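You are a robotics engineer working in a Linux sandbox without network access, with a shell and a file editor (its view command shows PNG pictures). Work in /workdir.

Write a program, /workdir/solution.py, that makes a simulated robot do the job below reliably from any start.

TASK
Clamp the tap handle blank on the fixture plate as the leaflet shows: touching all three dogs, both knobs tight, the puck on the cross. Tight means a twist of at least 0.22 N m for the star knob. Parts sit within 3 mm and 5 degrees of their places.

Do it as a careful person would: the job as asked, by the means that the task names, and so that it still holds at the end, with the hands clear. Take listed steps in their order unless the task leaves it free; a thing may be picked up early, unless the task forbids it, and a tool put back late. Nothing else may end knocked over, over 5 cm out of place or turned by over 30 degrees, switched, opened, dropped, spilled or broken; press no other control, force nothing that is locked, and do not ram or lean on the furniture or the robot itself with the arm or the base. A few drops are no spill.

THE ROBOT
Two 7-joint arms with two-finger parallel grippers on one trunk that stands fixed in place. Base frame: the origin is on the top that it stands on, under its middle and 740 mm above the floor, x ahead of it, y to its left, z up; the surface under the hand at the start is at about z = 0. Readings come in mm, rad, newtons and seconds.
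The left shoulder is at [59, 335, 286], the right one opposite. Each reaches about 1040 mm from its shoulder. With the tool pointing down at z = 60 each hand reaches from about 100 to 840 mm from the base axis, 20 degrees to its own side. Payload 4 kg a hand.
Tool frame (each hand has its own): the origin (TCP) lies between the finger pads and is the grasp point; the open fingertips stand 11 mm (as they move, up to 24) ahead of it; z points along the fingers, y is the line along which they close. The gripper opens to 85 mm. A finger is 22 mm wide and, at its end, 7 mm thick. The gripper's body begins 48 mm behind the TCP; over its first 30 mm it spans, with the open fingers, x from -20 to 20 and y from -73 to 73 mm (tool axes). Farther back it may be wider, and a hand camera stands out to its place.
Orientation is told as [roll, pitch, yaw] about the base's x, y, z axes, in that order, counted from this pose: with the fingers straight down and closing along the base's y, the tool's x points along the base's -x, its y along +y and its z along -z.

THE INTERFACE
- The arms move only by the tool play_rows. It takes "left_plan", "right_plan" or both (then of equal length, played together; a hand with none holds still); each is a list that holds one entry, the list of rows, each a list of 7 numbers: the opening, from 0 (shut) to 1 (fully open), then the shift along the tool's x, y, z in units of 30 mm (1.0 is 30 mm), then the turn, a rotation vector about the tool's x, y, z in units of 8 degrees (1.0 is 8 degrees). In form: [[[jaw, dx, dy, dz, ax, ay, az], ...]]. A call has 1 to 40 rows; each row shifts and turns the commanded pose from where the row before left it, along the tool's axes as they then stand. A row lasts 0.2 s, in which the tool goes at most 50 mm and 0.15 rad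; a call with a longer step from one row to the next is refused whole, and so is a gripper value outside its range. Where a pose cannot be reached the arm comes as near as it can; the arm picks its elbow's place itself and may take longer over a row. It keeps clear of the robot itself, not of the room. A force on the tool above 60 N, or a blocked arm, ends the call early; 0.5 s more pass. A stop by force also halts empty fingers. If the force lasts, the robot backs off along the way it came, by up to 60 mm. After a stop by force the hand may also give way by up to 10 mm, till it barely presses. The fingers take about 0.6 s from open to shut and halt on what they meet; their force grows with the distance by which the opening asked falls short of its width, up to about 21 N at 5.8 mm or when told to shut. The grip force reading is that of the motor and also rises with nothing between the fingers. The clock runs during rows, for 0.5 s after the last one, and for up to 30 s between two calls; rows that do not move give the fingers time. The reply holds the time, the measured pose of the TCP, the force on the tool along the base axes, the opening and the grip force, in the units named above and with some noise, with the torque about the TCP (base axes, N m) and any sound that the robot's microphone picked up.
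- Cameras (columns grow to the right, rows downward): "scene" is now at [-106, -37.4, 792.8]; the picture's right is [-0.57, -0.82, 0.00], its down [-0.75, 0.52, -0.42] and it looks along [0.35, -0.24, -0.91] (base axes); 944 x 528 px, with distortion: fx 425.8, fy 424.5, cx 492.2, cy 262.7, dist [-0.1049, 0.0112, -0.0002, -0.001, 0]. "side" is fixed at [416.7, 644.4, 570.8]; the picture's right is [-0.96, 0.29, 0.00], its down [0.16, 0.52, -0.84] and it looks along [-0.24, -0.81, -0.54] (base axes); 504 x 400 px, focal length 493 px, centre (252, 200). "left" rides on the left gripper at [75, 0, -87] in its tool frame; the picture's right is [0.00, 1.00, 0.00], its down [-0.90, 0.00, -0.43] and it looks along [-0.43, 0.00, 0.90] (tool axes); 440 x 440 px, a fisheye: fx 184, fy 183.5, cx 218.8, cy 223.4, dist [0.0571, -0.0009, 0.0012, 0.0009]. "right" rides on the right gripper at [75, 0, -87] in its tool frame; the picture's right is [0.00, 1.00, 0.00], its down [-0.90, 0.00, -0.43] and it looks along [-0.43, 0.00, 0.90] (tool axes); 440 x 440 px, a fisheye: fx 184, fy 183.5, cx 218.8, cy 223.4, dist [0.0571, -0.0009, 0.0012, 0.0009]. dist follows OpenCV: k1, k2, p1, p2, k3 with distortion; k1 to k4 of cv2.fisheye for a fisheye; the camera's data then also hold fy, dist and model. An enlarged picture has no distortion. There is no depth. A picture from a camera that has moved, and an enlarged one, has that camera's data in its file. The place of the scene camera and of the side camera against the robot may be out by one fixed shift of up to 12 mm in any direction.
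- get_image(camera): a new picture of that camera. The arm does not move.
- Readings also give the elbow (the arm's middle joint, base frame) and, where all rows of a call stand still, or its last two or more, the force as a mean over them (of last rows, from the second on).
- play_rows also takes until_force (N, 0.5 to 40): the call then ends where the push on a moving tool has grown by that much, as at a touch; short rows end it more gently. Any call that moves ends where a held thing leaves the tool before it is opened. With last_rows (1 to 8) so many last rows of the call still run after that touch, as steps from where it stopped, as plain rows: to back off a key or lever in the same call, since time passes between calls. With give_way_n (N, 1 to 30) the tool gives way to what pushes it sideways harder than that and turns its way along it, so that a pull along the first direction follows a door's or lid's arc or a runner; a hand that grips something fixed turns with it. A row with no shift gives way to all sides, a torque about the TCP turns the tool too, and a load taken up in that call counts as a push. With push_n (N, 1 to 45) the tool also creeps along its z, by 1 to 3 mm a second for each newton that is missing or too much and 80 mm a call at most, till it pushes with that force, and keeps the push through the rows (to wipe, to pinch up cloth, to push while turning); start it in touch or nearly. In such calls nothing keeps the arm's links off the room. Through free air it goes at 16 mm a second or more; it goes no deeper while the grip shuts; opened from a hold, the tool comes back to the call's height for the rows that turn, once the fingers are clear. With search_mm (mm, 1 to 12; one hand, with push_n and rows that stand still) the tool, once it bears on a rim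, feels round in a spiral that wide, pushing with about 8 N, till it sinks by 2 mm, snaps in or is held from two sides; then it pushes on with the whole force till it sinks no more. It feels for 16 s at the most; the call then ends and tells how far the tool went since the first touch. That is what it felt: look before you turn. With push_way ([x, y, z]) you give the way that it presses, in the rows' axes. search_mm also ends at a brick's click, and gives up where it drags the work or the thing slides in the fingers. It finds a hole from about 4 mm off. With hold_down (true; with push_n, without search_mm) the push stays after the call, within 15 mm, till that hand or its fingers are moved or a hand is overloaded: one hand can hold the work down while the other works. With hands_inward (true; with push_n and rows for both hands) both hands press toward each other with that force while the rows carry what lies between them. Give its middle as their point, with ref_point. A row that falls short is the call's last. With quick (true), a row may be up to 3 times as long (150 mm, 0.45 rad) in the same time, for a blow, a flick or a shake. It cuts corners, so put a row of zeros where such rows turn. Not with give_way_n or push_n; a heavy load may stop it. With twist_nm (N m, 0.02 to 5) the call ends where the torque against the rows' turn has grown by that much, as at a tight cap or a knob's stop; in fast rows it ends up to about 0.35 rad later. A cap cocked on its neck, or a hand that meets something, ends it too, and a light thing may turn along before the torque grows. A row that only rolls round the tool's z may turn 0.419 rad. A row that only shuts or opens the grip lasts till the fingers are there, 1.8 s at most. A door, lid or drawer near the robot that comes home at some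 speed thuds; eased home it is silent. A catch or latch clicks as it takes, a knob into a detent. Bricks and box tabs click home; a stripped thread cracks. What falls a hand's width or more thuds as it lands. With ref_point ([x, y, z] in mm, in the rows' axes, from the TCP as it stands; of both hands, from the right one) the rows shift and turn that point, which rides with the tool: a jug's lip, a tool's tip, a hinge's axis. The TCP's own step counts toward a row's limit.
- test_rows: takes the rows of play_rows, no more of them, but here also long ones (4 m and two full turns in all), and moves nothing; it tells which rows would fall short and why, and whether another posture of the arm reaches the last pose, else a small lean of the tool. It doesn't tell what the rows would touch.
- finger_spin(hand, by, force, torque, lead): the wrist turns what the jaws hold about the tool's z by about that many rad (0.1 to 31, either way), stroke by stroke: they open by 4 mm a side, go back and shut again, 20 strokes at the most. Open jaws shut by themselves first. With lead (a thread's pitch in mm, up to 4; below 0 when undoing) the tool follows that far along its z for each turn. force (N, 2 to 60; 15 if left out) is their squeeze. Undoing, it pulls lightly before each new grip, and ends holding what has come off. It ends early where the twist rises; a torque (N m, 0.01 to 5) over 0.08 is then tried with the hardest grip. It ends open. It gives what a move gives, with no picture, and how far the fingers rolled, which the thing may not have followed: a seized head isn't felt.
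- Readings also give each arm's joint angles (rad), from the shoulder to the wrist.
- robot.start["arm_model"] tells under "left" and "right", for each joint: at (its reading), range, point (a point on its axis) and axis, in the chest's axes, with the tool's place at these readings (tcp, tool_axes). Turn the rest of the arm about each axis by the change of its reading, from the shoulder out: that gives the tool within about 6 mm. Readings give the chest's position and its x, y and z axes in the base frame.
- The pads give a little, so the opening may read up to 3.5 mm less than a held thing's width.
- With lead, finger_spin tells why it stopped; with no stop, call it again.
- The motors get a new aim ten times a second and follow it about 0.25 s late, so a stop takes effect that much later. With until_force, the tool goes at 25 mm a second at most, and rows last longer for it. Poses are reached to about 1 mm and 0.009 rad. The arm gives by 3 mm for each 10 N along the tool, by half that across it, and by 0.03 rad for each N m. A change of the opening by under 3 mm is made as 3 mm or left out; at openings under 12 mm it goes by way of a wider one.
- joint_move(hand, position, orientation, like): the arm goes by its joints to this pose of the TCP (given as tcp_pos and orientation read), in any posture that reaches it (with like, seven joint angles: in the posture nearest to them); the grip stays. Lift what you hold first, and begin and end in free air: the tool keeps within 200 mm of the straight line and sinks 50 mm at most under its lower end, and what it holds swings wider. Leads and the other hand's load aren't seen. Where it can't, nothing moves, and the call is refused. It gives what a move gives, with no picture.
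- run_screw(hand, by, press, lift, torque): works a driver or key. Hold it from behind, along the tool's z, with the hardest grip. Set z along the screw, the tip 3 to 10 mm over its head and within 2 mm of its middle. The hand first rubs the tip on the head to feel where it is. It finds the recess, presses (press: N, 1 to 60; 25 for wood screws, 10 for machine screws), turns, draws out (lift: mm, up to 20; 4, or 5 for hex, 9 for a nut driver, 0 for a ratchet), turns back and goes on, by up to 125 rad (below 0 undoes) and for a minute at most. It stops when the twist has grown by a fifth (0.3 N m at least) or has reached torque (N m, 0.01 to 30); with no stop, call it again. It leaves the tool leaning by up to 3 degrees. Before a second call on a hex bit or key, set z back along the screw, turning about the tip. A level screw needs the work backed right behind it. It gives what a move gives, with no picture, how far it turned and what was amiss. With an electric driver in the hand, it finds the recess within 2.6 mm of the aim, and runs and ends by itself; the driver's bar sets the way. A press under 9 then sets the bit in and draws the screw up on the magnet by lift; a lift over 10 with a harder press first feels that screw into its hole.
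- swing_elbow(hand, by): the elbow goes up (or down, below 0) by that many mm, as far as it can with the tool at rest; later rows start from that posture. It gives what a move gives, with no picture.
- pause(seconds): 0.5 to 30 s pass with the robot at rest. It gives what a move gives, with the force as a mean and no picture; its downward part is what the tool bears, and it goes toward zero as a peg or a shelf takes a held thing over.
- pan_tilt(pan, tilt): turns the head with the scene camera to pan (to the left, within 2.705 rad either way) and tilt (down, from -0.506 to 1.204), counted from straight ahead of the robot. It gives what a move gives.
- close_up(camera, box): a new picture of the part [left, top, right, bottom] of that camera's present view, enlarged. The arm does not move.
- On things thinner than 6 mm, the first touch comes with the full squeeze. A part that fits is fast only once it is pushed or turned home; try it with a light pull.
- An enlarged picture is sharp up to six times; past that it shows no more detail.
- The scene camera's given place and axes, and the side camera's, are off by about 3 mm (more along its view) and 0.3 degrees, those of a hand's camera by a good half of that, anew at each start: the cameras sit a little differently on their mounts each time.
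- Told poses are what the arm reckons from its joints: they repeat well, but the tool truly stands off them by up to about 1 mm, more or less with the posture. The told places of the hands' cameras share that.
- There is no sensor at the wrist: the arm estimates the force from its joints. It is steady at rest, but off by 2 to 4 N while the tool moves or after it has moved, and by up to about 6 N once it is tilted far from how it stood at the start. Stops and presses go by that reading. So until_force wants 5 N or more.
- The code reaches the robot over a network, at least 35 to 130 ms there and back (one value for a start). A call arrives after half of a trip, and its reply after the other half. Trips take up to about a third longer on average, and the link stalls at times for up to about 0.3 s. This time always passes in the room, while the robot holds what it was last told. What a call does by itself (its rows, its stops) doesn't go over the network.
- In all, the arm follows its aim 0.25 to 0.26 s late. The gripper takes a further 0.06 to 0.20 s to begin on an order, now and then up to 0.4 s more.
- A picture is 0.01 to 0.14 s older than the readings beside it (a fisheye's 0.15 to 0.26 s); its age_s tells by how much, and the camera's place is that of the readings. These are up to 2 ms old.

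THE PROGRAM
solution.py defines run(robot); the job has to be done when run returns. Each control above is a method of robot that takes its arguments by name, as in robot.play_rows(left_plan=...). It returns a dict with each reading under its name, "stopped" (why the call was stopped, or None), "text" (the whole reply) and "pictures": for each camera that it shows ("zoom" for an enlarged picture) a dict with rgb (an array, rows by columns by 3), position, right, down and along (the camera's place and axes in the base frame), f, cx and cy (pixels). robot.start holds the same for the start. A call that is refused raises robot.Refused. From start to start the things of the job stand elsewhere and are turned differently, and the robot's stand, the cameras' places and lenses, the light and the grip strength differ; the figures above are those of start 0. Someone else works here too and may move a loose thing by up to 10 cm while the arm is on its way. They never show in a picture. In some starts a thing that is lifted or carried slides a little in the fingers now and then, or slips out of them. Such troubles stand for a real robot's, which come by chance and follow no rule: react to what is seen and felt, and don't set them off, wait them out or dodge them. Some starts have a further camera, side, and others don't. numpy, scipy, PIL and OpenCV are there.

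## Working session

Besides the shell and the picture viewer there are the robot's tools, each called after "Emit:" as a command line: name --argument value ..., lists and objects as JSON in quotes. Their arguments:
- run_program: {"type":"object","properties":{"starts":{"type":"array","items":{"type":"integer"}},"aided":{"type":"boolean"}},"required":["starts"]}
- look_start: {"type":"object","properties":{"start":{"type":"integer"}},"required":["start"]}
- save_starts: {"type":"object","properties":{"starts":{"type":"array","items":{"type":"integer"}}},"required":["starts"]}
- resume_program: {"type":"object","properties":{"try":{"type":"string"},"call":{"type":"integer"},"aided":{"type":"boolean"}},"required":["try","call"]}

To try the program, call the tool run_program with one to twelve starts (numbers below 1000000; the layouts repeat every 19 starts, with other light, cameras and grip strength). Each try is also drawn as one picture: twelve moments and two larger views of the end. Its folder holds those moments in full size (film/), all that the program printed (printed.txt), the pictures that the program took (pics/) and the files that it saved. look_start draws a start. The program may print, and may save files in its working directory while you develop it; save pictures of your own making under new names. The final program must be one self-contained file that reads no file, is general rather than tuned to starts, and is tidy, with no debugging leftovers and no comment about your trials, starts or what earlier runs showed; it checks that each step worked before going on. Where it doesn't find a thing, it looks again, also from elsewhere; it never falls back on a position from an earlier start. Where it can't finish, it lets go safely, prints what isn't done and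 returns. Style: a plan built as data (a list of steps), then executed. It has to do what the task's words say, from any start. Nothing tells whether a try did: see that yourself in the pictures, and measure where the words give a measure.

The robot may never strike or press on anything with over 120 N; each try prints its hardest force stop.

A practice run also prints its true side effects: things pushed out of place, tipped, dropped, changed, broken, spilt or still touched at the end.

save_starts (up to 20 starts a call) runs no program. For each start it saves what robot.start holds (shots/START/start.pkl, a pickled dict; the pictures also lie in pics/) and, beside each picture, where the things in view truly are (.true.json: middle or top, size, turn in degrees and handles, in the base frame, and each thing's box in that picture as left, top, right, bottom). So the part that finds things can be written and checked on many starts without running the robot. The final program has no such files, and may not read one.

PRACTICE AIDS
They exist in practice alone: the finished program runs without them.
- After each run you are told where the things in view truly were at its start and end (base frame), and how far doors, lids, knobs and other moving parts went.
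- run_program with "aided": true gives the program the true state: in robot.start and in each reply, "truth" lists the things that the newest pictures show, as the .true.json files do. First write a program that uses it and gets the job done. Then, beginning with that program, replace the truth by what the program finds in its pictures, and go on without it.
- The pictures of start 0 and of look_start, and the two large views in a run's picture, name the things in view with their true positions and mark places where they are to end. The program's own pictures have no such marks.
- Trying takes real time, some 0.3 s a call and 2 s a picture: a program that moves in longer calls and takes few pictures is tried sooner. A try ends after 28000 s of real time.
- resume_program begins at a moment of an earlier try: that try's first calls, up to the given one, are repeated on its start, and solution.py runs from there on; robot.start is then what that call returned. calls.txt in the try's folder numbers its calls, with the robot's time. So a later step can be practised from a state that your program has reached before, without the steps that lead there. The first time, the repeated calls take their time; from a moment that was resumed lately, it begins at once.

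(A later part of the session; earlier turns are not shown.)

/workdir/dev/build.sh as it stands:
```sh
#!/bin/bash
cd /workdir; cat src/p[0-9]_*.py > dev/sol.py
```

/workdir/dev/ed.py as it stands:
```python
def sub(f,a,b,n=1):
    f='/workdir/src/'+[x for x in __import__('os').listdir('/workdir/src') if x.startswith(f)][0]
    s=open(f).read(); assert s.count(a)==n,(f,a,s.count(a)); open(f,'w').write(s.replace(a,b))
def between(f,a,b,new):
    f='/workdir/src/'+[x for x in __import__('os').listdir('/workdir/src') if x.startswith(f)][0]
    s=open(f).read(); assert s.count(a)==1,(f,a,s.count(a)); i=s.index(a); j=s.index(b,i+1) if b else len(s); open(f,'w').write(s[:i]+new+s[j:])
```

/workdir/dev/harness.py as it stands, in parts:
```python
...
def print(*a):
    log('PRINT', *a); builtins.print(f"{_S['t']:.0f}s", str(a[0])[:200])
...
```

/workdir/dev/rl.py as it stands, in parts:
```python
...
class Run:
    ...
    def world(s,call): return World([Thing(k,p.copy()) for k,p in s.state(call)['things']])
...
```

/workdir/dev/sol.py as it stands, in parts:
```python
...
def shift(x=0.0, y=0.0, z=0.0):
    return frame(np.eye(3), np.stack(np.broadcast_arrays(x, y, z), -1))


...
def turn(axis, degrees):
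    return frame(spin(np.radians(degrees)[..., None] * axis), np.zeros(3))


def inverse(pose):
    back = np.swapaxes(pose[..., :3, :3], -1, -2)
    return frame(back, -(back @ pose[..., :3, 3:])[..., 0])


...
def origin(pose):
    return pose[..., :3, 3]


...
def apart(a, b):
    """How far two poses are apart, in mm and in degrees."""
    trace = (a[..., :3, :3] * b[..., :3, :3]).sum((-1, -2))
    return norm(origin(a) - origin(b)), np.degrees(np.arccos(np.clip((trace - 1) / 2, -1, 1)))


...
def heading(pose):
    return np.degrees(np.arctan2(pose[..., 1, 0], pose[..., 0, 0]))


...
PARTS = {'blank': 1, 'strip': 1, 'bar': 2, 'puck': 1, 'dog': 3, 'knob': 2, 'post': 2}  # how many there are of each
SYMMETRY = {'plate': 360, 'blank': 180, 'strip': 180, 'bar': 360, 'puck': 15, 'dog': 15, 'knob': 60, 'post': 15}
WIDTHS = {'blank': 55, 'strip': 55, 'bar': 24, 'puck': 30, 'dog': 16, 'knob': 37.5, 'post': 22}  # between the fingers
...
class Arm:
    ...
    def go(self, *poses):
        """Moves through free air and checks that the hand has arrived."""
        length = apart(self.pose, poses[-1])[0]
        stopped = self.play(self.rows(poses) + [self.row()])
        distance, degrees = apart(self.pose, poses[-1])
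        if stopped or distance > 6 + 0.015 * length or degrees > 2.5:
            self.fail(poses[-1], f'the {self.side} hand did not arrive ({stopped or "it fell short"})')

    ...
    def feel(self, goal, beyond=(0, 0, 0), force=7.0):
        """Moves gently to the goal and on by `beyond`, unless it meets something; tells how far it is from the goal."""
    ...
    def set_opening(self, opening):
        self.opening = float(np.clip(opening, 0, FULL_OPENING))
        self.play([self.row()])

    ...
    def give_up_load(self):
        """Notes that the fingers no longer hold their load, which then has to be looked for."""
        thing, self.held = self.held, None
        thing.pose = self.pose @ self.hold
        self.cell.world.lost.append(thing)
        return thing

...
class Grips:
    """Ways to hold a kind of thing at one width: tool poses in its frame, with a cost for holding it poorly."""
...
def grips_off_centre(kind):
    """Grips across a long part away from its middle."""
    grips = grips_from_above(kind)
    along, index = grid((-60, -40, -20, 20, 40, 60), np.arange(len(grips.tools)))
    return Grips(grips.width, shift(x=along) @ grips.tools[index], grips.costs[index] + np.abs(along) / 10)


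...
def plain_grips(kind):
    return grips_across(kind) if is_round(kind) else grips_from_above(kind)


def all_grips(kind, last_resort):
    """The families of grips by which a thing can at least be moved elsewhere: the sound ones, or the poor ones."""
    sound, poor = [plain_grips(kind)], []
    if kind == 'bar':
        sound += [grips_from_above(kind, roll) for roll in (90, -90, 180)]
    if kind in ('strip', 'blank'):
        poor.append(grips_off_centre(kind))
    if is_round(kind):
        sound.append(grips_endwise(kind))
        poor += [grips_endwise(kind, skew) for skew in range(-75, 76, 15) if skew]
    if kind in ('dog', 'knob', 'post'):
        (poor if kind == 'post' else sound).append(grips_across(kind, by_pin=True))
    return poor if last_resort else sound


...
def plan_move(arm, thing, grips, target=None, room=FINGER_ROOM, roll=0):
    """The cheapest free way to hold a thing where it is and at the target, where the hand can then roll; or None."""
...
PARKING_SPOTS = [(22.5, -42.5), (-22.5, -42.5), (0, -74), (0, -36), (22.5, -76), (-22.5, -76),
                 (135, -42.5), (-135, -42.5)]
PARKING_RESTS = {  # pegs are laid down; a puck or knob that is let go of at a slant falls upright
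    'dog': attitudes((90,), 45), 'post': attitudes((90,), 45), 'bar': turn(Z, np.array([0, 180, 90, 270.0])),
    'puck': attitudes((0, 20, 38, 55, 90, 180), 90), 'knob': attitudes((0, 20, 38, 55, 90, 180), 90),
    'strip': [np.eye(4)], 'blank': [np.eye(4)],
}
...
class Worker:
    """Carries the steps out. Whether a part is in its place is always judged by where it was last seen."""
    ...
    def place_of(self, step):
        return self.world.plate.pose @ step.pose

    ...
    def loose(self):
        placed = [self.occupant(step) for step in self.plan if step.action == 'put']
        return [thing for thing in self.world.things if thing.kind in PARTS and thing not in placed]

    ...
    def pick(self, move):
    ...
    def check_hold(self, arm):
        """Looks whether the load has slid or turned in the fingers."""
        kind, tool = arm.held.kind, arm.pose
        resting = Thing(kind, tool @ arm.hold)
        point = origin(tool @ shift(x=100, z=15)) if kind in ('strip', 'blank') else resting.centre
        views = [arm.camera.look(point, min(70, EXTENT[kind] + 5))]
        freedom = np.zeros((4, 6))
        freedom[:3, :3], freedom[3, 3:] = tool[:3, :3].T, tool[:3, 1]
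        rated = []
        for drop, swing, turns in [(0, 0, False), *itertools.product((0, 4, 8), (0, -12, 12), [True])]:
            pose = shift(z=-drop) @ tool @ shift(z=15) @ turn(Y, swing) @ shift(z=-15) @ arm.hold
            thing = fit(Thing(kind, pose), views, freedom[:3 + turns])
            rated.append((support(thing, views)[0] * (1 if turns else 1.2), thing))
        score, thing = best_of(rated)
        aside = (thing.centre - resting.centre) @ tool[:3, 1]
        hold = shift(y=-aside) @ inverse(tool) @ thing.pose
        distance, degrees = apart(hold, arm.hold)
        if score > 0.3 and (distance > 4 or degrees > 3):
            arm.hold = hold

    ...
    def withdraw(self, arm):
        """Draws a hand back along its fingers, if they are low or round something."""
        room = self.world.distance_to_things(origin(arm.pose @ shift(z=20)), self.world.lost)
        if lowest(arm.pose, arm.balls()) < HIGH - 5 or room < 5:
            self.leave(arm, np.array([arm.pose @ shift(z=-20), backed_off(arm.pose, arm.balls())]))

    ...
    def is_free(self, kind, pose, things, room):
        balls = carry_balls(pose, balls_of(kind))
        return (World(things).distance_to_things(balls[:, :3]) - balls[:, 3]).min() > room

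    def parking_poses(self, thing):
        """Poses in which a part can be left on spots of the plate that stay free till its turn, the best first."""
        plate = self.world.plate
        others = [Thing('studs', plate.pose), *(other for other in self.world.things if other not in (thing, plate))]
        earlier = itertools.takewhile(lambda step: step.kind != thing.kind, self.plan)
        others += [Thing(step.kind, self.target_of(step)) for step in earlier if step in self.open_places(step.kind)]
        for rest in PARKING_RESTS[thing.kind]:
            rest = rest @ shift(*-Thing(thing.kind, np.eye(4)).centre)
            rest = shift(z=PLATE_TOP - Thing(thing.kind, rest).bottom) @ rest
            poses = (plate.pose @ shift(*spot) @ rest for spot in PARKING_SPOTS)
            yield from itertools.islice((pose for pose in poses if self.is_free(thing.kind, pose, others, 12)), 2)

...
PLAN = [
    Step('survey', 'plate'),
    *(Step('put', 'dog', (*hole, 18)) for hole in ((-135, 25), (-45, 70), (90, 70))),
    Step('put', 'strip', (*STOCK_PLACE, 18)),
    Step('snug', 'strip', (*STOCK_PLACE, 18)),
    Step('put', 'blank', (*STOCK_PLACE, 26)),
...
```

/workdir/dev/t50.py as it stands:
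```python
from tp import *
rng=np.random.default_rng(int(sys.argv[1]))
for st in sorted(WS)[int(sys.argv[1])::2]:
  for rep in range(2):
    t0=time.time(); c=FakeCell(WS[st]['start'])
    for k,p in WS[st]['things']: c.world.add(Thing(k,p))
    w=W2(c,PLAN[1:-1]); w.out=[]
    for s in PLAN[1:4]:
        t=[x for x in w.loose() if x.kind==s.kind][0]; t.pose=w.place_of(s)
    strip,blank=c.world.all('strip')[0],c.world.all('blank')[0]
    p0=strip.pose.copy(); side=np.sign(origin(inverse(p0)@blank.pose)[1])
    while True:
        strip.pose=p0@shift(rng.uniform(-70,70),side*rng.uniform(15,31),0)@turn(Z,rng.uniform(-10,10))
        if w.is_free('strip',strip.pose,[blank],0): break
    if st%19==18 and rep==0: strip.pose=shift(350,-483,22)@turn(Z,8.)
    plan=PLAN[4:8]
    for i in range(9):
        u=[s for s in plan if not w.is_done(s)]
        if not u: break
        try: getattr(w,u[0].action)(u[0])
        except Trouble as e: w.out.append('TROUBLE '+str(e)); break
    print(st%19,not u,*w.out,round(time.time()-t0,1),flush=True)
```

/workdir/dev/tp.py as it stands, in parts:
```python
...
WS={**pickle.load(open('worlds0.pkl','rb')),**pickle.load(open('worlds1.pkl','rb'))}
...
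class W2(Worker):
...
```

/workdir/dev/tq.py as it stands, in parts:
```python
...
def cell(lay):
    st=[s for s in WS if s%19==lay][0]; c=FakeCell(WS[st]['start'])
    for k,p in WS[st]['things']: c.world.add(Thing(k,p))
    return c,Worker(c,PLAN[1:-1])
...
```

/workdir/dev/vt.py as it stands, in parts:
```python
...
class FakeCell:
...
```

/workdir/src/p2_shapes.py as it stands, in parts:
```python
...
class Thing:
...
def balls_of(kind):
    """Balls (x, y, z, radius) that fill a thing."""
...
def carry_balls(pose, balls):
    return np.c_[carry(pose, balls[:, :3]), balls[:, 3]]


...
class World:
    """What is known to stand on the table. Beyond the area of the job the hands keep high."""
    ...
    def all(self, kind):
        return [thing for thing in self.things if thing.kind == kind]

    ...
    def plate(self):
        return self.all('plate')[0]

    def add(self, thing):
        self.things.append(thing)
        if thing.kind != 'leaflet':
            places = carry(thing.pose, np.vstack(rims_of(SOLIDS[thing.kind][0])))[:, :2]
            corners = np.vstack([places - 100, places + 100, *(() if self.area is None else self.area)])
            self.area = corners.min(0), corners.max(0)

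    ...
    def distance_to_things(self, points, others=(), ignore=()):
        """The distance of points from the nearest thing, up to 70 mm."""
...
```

```bash
cd /workdir/dev; cat > t51.py <<'EOF'
from tp import *
for st in sorted(WS):
  if st%19 in (10,12):
    c=FakeCell(WS[st]['start'])
    for k,p in WS[st]['things']: c.world.add(Thing(k,p))
    w=W2(c,PLAN[1:-1]); w.out=[]
    for s in PLAN[1:4]:
        t=[x for x in w.loose() if x.kind==s.kind][0]; t.pose=w.place_of(s)
    P=c.world.plate.pose
    print(st%19,[(t.kind,origin(inverse(P)@t.pose).round().tolist(),round(heading(inverse(P)@t.pose))) for t in c.world.things])
    b=c.world.all('blank')[0]
    print(len(list(w.parking_poses(b))))
    for y in(-74,-64.5):
        balls=carry_balls(P@shift(0,y,18),balls_of('blank'))
        print(y,{t.kind:round((World([t]).distance_to_things(balls[:,:3])-balls[:,3]).min()) for t in c.world.things})
        for a in c.arms:
            m=plan_move(a,b,plain_grips('blank'),P@shift(0,y,18)); print(a.side,m and m.cost)
EOF
python t51.py
```

```text
10 [('plate', [0.0, 0.0, 0.0], 0), ('board', [19.0, -247.0, -0.0], -170), ('leaflet', [-213.0, -44.0, -0.0], -172), ('blank', [-95.0, 348.0, 22.0], -168), ('strip', [-114.0, 432.0, 23.0], -168), ('bar', [-25.0, 283.0, 22.0], -168), ('bar', [-142.0, 258.0, 22.0], -168), ('puck', [-53.0, -164.0, 12.0], -169), ('dog', [-135.0, 25.0, 18.0], 0), ('dog', [-45.0, 70.0, 18.0], 0), ('dog', [90.0, 70.0, 18.0], 0), ('knob', [-46.0, -329.0, 13.0], -34), ('knob', [-74.0, -258.0, 12.0], -141), ('post', [30.0, -122.0, 11.0], -99), ('post', [131.0, -177.0, 14.0], -168)]
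0
-74 {'plate': 0, 'board': 29, 'leaflet': 62, 'blank': 62, 'strip': 62, 'bar': 62, 'puck': 47, 'dog': 62, 'knob': 62, 'post': 62}
left None
right 3.011036342450092
-64.5 {'plate': 0, 'board': 38, 'leaflet': 62, 'blank': 62, 'strip': 62, 'bar': 62, 'puck': 57, 'dog': 62, 'knob': 62, 'post': 62}
left None
right 3.0047357239032664
12 [('plate', [0.0, 0.0, 0.0], 0), ('board', [-104.0, -261.0, -0.0], 166), ('leaflet', [-229.0, 26.0, -0.0], 164), ('blank', [8.0, 382.0, 20.0], 166), ('strip', [28.0, 466.0, 21.0], 166), ('bar', [42.0, 294.0, 21.0], 166), ('bar', [-75.0, 321.0, 22.0], 166), ('puck', [-146.0, -359.0, 8.0], -117), ('dog', [-135.0, 25.0, 18.0], 0), ('dog', [-45.0, 70.0, 18.0], 0), ('dog', [90.0, 70.0, 18.0], 0), ('knob', [-226.0, -311.0, 12.0], -141), ('knob', [-177.0, -214.0, 11.0], -152), ('post', [-67.0, -131.0, 12.0], -178), ('post', [-43.0, -376.0, 26.0], 166)]
0
-74 {'plate': 0, 'board': 53, 'leaflet': 62, 'blank': 62, 'strip': 62, 'bar': 62, 'puck': 62, 'dog': 62, 'knob': 62, 'post': 62}
left None
right 2.690489496561889
-64.5 {'plate': 0, 'board': 62, 'leaflet': 62, 'blank': 62, 'strip': 62, 'bar': 62, 'puck': 62, 'dog': 62, 'knob': 62, 'post': 62}
left None
right 2.682948135295014
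```

```bash
cd /workdir; python - <<'EOF'
import sys; sys.path.insert(0,'/workdir/dev')
from ed import *
sub('p8', '''                 (135, -42.5), (-135, -42.5)]''', '''                 (135, -42.5), (-135, -42.5), (0, -64.5)]''')
EOF
bash dev/build.sh; cd dev; (timeout 200 python t50.py 0 > /tmp/o0 2>&1 & timeout 200 python t50.py 1 > /tmp/o1 2>&1; wait); cat /tmp/o0 /tmp/o1 | cut -c1-120 | grep -E "^(10|12) |False"; 
(timeout 300 python tp.py 0 > /tmp/n0 2>&1 & timeout 300 python tp.py 1 > /tmp/n1 2>&1; wait); cp sol.py /tmp/sol_new.py; cp /tmp/sol_069.py sol.py; (timeout 300 python tp.py 0 > /tmp/m0 2>&1 & timeout 300 python tp.py 1 > /tmp/m1 2>&1; wait); cp /tmp/sol_new.py sol.py
diff <(cat /tmp/m0 /tmp/m1 | sed 's/ [0-9.]*$//') <(cat /tmp/n0 /tmp/n1 | sed 's/ [0-9.]*$//') && echo "same plans"; grep -c . /tmp/n0 /tmp/n1; grep -l TROUBLE /tmp/n0 /tmp/n1
```

```text
10 True PARK:blankR5(8>8) stripR5(8>8) SN[r1/0 r2/15 r2/15 r2/15] blankR2(8>8) SN[r1/0 r2/15 r2/15 r2/15] 0.4
10 True PARK:blankR4(8>8) stripR4(8>8) SN[r1/0 r2/15 r2/15 r2/15] blankR2(8>8) SN[r1/0 r2/15 r2/15 r2/15] 0.4
12 False TROUBLE there is no way to take the strip 0.1
12 False TROUBLE there is no way to take the strip 0.1
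same plans
/tmp/n0:10
/tmp/n1:9
```

```bash
cd /workdir; grep -n "'strip', 'blank'" src/*.py; python - <<'EOF'
import sys; sys.path.insert(0,'/workdir/dev')
from ed import *
sub('p2', '''SYMMETRY = {''', '''LONG_PARTS = ('strip', 'blank')
SYMMETRY = {''')
sub('p6', '''    if kind in ('strip', 'blank'):''', '''    if kind in LONG_PARTS:''')
sub('p8', '''if kind in ('strip', 'blank') else''', '''if kind in LONG_PARTS else''')
sub('p8', '''        for rest in PARKING_RESTS[thing.kind]:''', '''        room = 5 if thing.kind in LONG_PARTS else 12
        for rest in PARKING_RESTS[thing.kind]:''')
sub('p8', '''self.is_free(thing.kind, pose, others, 12)), 2)''', '''self.is_free(thing.kind, pose, others, room)), 2)''')
EOF
bash dev/build.sh; cd dev; (timeout 200 python t50.py 0 > /tmp/o0 2>&1 & timeout 200 python t50.py 1 > /tmp/o1 2>&1; wait); cat /tmp/o0 /tmp/o1 | cut -c1-120 | grep -E "^(10|12) |False"; cat /tmp/o0 /tmp/o1 | grep -c True; cd ..; cp dev/sol.py solution.py; diff /tmp/sol_069.py solution.py; awk 'length>120' solution.py | wc -l
```

```text
src/p6_grips.py:100:    if kind in ('strip', 'blank'):
src/p8_work.py:171:        point = origin(tool @ shift(x=100, z=15)) if kind in ('strip', 'blank') else resting.centre
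10 True PARK:blankR5(8>8) stripR5(8>8) SN[r1/0 r2/15 r2/15 r2/15] blankR2(8>8) SN[r1/0 r2/15 r2/15 r2/15] 0.4
10 True PARK:blankR4(8>8) stripR4(8>8) SN[r1/0 r2/15 r2/15 r2/15] blankR2(8>8) SN[r1/0 r2/15 r2/15 r2/15] 0.4
12 True PARK:blankR3(8>8) stripR3(8>8) SN[r0/0 r2/0 r2/15 r2/0] blankR2(0>0) SN[r1/0 r2/0 r2/15 r2/0] 0.4
12 True PARK:blankR5(8>8) stripR4(8>8) SN[r0/0 r2/0 r2/15 r2/0] blankR2(0>0) SN[r1/0 r2/0 r2/15 r2/0] 0.4
38
135a136
> STUD_RODS = [rod(8, PLATE_TOP, 70, *stud) for stud in STUDS]
138a140
> LONG_PARTS = ('strip', 'blank')
143c145,146
<     'plate': [box(320, 180, 0, PLATE_TOP)] + [rod(8, PLATE_TOP, 70, *stud) for stud in STUDS],
---
>     'plate': [box(320, 180, 0, PLATE_TOP), *STUD_RODS],
>     'studs': STUD_RODS,
1141a1145,1152
> def grips_off_centre(kind):
>     """Grips across a long part away from its middle."""
>     grips = grips_from_above(kind)
>     along, index = grid((-60, -40, -20, 20, 40, 60), np.arange(len(grips.tools)))
>     return Grips(grips.width, shift(x=along) @ grips.tools[index], grips.costs[index] + np.abs(along) / 10)
> 
> 
> @functools.cache
1173a1185,1186
>     if kind in LONG_PARTS:
>         poor.append(grips_off_centre(kind))
1601c1614
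<                  (135, -42.5), (-135, -42.5)]
---
>                  (135, -42.5), (-135, -42.5), (0, -64.5)]
1604a1618
>     'strip': [np.eye(4)], 'blank': [np.eye(4)],
1743c1757
<         point = origin(tool @ shift(x=100, z=15)) if kind in ('strip', 'blank') else resting.centre
---
>         point = origin(tool @ shift(x=100, z=15)) if kind in LONG_PARTS else resting.centre
1850,1854c1864,1870
<         """Poses in which a part can be left on spots of the plate that are free and stay so, the best first."""
<         others = [other for other in self.world.things if other is not thing and other is not self.world.plate]
<         others += [Thing(kind, self.target_of(step))
<                    for kind in PARTS if kind != thing.kind for step in self.open_places(kind)]
<         for rest in PARKING_RESTS.get(thing.kind, ()):
---
>         """Poses in which a part can be left on spots of the plate that stay free till its turn, the best first."""
>         plate = self.world.plate
>         others = [Thing('studs', plate.pose), *(other for other in self.world.things if other not in (thing, plate))]
>         earlier = itertools.takewhile(lambda step: step.kind != thing.kind, self.plan)
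>         others += [Thing(step.kind, self.target_of(step)) for step in earlier if step in self.open_places(step.kind)]
>         room = 5 if thing.kind in LONG_PARTS else 12
>         for rest in PARKING_RESTS[thing.kind]:
1857,1858c1873,1874
<             poses = (self.world.plate.pose @ shift(*spot) @ rest for spot in PARKING_SPOTS)
<             yield from itertools.islice((pose for pose in poses if self.is_free(thing.kind, pose, others, 12)), 2)
---
>             poses = (plate.pose @ shift(*spot) @ rest for spot in PARKING_SPOTS)
>             yield from itertools.islice((pose for pose in poses if self.is_free(thing.kind, pose, others, room)), 2)
1915c1931,1932
<             near = [other for other in loose if min(norm(other.centre - thing.centre) for thing in things) < 70]
---
>             centres = np.array([thing.centre for thing in things])
>             near = [other for other in loose if World([other]).distance_to_things(centres).min() < 55]
0
```

```bash
cd /workdir; cp dev/sol.py solution.py; cat >> solution.py <<'EOF'


PLAN = [PLAN[0], PLAN[4], PLAN[6]]
_put = Worker.put
def put(self, step):
    if step.kind == 'strip' and not hasattr(self, 'staged'):
        self.staged = True
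        strip, blank = self.world.all('strip')[0], self.world.all('blank')[0]
        side = np.sign(origin(inverse(strip.pose) @ blank.pose)[1])
        target = strip.pose @ shift(15, side * 22, 0) @ turn(Z, 2.0)
        g = grips_off_centre('strip'); keep = np.abs(origin(g.tools)[:, 0]) > 50
        g = Grips(g.width, g.tools[keep], g.costs[keep])
        arm = self.cell.arms[1]
        move = plan_move(arm, strip, g); move.target = target @ inverse(strip.pose) @ move.start
        print('stage', origin(move.grip).round(), origin(target).round())
        self.pick(move)
        hold = arm.hold.copy()
        goal = move.target @ inverse(arm.hold)
        arm.go(shift(z=origin(arm.pose - goal)[2]) @ goal)
        self.check_hold(arm); print('sag', apart(hold, arm.hold))
        goal = move.target @ inverse(arm.hold)
        arm.feel(shift(z=3) @ goal, force=6)
        arm.set_opening(60); 
        thing = arm.give_up_load(); self.withdraw(arm)
        return
    print('put', step, self.cell.reply['time_s'], [(t.kind, origin(t.pose).round().tolist()) for t in self.world.things if t.kind in LONG_PARTS])
    _put(self, step)
Worker.put = put
EOF
```

```text
(no output)
```

Emit:
run_program --starts '[7,50]' --aided true

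```text
start 7: the program ran to its end; ended at 273 s after 161 calls; force stops 0; side effects: none; picture: runs/070_start7/film.png
truly, at the start (base frame, mm): fixture plate middle [220.0, -200.0, 35.0], turned -90.0 degrees; brass stop dog middle [123.0, 94.0, 18.0], turned 117.0 degrees; brass stop dog middle [177.0, 3.0, 18.0], turned 103.0 degrees; brass stop dog middle [358.0, 167.0, 30.0], turned 85.0 degrees; fiberboard spoil strip middle [249.0, -618.0, 26.0], turned 6.0 degrees; walnut tap handle blank middle [241.0, -532.0, 34.0], turned 6.0 degrees; touch-off puck middle [214.0, 65.0, 20.0], turned 107.0 degrees; heel post middle [156.0, 221.0, 15.0], turned 33.0 degrees; clamp bar middle [173.0, -460.0, 28.0], turned -84.0 degrees; heel post middle [353.0, -65.0, 11.0], turned 174.0 degrees; clamp bar middle [293.0, -448.0, 28.0], turned -84.0 degrees; star knob middle [300.0, 170.0, 24.0], turned -121.0 degrees; star knob middle [300.0, 31.0, 24.0], turned 109.0 degrees; fixture leaflet middle [486.0, -123.0, 133.0], turned -90.0 degrees; pin board middle [244.0, 108.0, 14.0], turned -91.0 degrees
truly, at the end (base frame, mm): fixture plate middle [220.0, -200.0, 35.0], turned -90.0 degrees; brass stop dog middle [123.0, 94.0, 18.0], turned 117.0 degrees; brass stop dog middle [177.0, 3.0, 18.0], turned 103.0 degrees; brass stop dog middle [358.0, 167.0, 30.0], turned 85.0 degrees; fiberboard spoil strip middle [252.0, -204.0, 22.0], turned 90.0 degrees; walnut tap handle blank middle [251.0, -204.0, 38.0], turned 90.0 degrees; touch-off puck middle [214.0, 65.0, 20.0], turned 107.0 degrees; heel post middle [156.0, 221.0, 15.0], turned 33.0 degrees; clamp bar middle [174.0, -460.0, 28.0], turned -84.0 degrees; heel post middle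 [353.0, -65.0, 11.0], turned 174.0 degrees; clamp bar middle [293.0, -448.0, 28.0], turned -84.0 degrees; star knob middle [300.0, 170.0, 24.0], turned -121.0 degrees; star knob middle [300.0, 31.0, 24.0], turned 109.0 degrees; folded green t-shirt middle [93.0, 616.0, 29.0], turned -89.0 degrees; stock board middle [241.0, -534.0, 11.0], turned -84.0 degrees; folded green t-shirt middle [110.0, 621.0, 9.0], turned -91.0 degrees
stage [60.  0. 22.] [ 262. -595.   22.]
sag (np.float64(0.0), np.float64(0.0))
put put the strip at (-2.4, 34.9) 167.3 [('blank', [240.0, -532.0, 21.0]), ('strip', [263.0, -596.0, 21.0])]
put put the strip at (-2.4, 34.9) 202.9 [('strip', [263.0, -596.0, 21.0]), ('blank', [146.0, -199.0, 18.0])]
put put the blank at (-2.4, 34.9) 233.4 [('blank', [147.0, -199.0, 18.0]), ('strip', [252.0, -205.0, 18.0])]
The blank is clamped.

start 50: the program ran to its end; ended at 238 s after 158 calls; force stops 0; side effects: none; picture: runs/070_start50/film.png
truly, at the start (base frame, mm): fixture plate middle [252.0, -29.0, 35.0], turned -166.0 degrees; brass stop dog middle [168.0, 268.0, 18.0], turned 111.0 degrees; brass stop dog middle [321.0, 200.0, 30.0], turned 86.0 degrees; brass stop dog middle [349.0, 157.0, 30.0], turned -46.0 degrees; fiberboard spoil strip middle [340.0, -487.0, 26.0], turned 0.0 degrees; walnut tap handle blank middle [339.0, -400.0, 34.0], turned 0.0 degrees; touch-off puck middle [307.0, 360.0, 15.0], turned 132.0 degrees; heel post middle [288.0, 106.0, 11.0], turned 15.0 degrees; clamp bar middle [279.0, -323.0, 28.0], turned -90.0 degrees; heel post middle [203.0, 347.0, 35.0], turned 79.0 degrees; clamp bar middle [399.0, -322.0, 28.0], turned -90.0 degrees; star knob middle [396.0, 328.0, 24.0], turned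 -6.0 degrees; star knob middle [373.0, 222.0, 24.0], turned 162.0 degrees; fixture leaflet middle [573.0, -1.0, 133.0], turned -92.0 degrees; pin board middle [290.0, 250.0, 14.0], turned -90.0 degrees; green t-shirt middle [548.0, 728.0, 48.0], its own corners (two of the hem, then the upper outer ends) [[642.0, 736.0, 7.0], [537.0, 709.0, 6.0], [628.0, 857.0, 16.0], [617.0, 668.0, 5.0]], the middle of its top edge [437.0, 760.0, 9.0], 12% lying open
truly, at the end (base frame, mm): fixture plate middle [252.0, -29.0, 35.0], turned -166.0 degrees; brass stop dog middle [168.0, 268.0, 18.0], turned 111.0 degrees; brass stop dog middle [321.0, 200.0, 30.0], turned 86.0 degrees; brass stop dog middle [349.0, 157.0, 30.0], turned -46.0 degrees; fiberboard spoil strip middle [256.0, -59.0, 22.0], turned 14.0 degrees; walnut tap handle blank middle [256.0, -58.0, 38.0], turned 14.0 degrees; touch-off puck middle [307.0, 360.0, 15.0], turned 132.0 degrees; heel post middle [288.0, 106.0, 11.0], turned 15.0 degrees; clamp bar middle [279.0, -323.0, 28.0], turned -90.0 degrees; heel post middle [203.0, 347.0, 35.0], turned 79.0 degrees; clamp bar middle [399.0, -322.0, 28.0], turned -90.0 degrees; star knob middle [396.0, 328.0, 24.0], turned -6.0 degrees; star knob middle [373.0, 222.0, 24.0], turned 162.0 degrees; blue towel middle [172.0, -647.0, 24.0], its own corners [[168.0, -592.0, 1.0], [44.0, -625.0, 15.0], [167.0, -695.0, 48.0], [299.0, -560.0, 1.0]], 22% lying open; folded green t-shirt middle [143.0, 766.0, 29.0], turned -89.0 degrees; folded green t-shirt middle [160.0, 771.0, 9.0], turned -91.0 degrees
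stage [-60.   0.  22.] [ 355. -466.   22.]
sag (np.float64(0.0), np.float64(0.0))
put put the strip at (-2.4, 34.9) 152.1 [('blank', [339.0, -400.0, 21.0]), ('strip', [356.0, -465.0, 21.0])]
put put the strip at (-2.4, 34.9) 180.2 [('strip', [356.0, -465.0, 21.0]), ('blank', [238.0, 36.0, 17.0])]
put put the blank at (-2.4, 34.9) 209.0 [('blank', [238.0, 36.0, 17.0]), ('strip', [256.0, -58.0, 17.0])]
The blank is clamped.
```

```bash
cd /workdir; bash dev/build.sh; cp dev/sol.py solution.py; rm -rf /tmp/src_071; cp -r src /tmp/src_071; tail -8 solution.py; python -m pyflakes solution.py 2>/dev/null; python -c "import ast;ast.parse(open('solution.py').read())"; ls runs | grep -E "start(267|269|27[0-6]|284)$"
```

```text
            troubled = True
        worker.tries[step] += 1
    try:
        worker.recover()
        worker.cell.make_way_for(None)
    except (Trouble, robot.Refused) as trouble:
        print(f'Trouble on the way to rest: {trouble}')
    print('Not done: ' + '; '.join(map(str, undone())) if undone() else 'The blank is clamped.')
```

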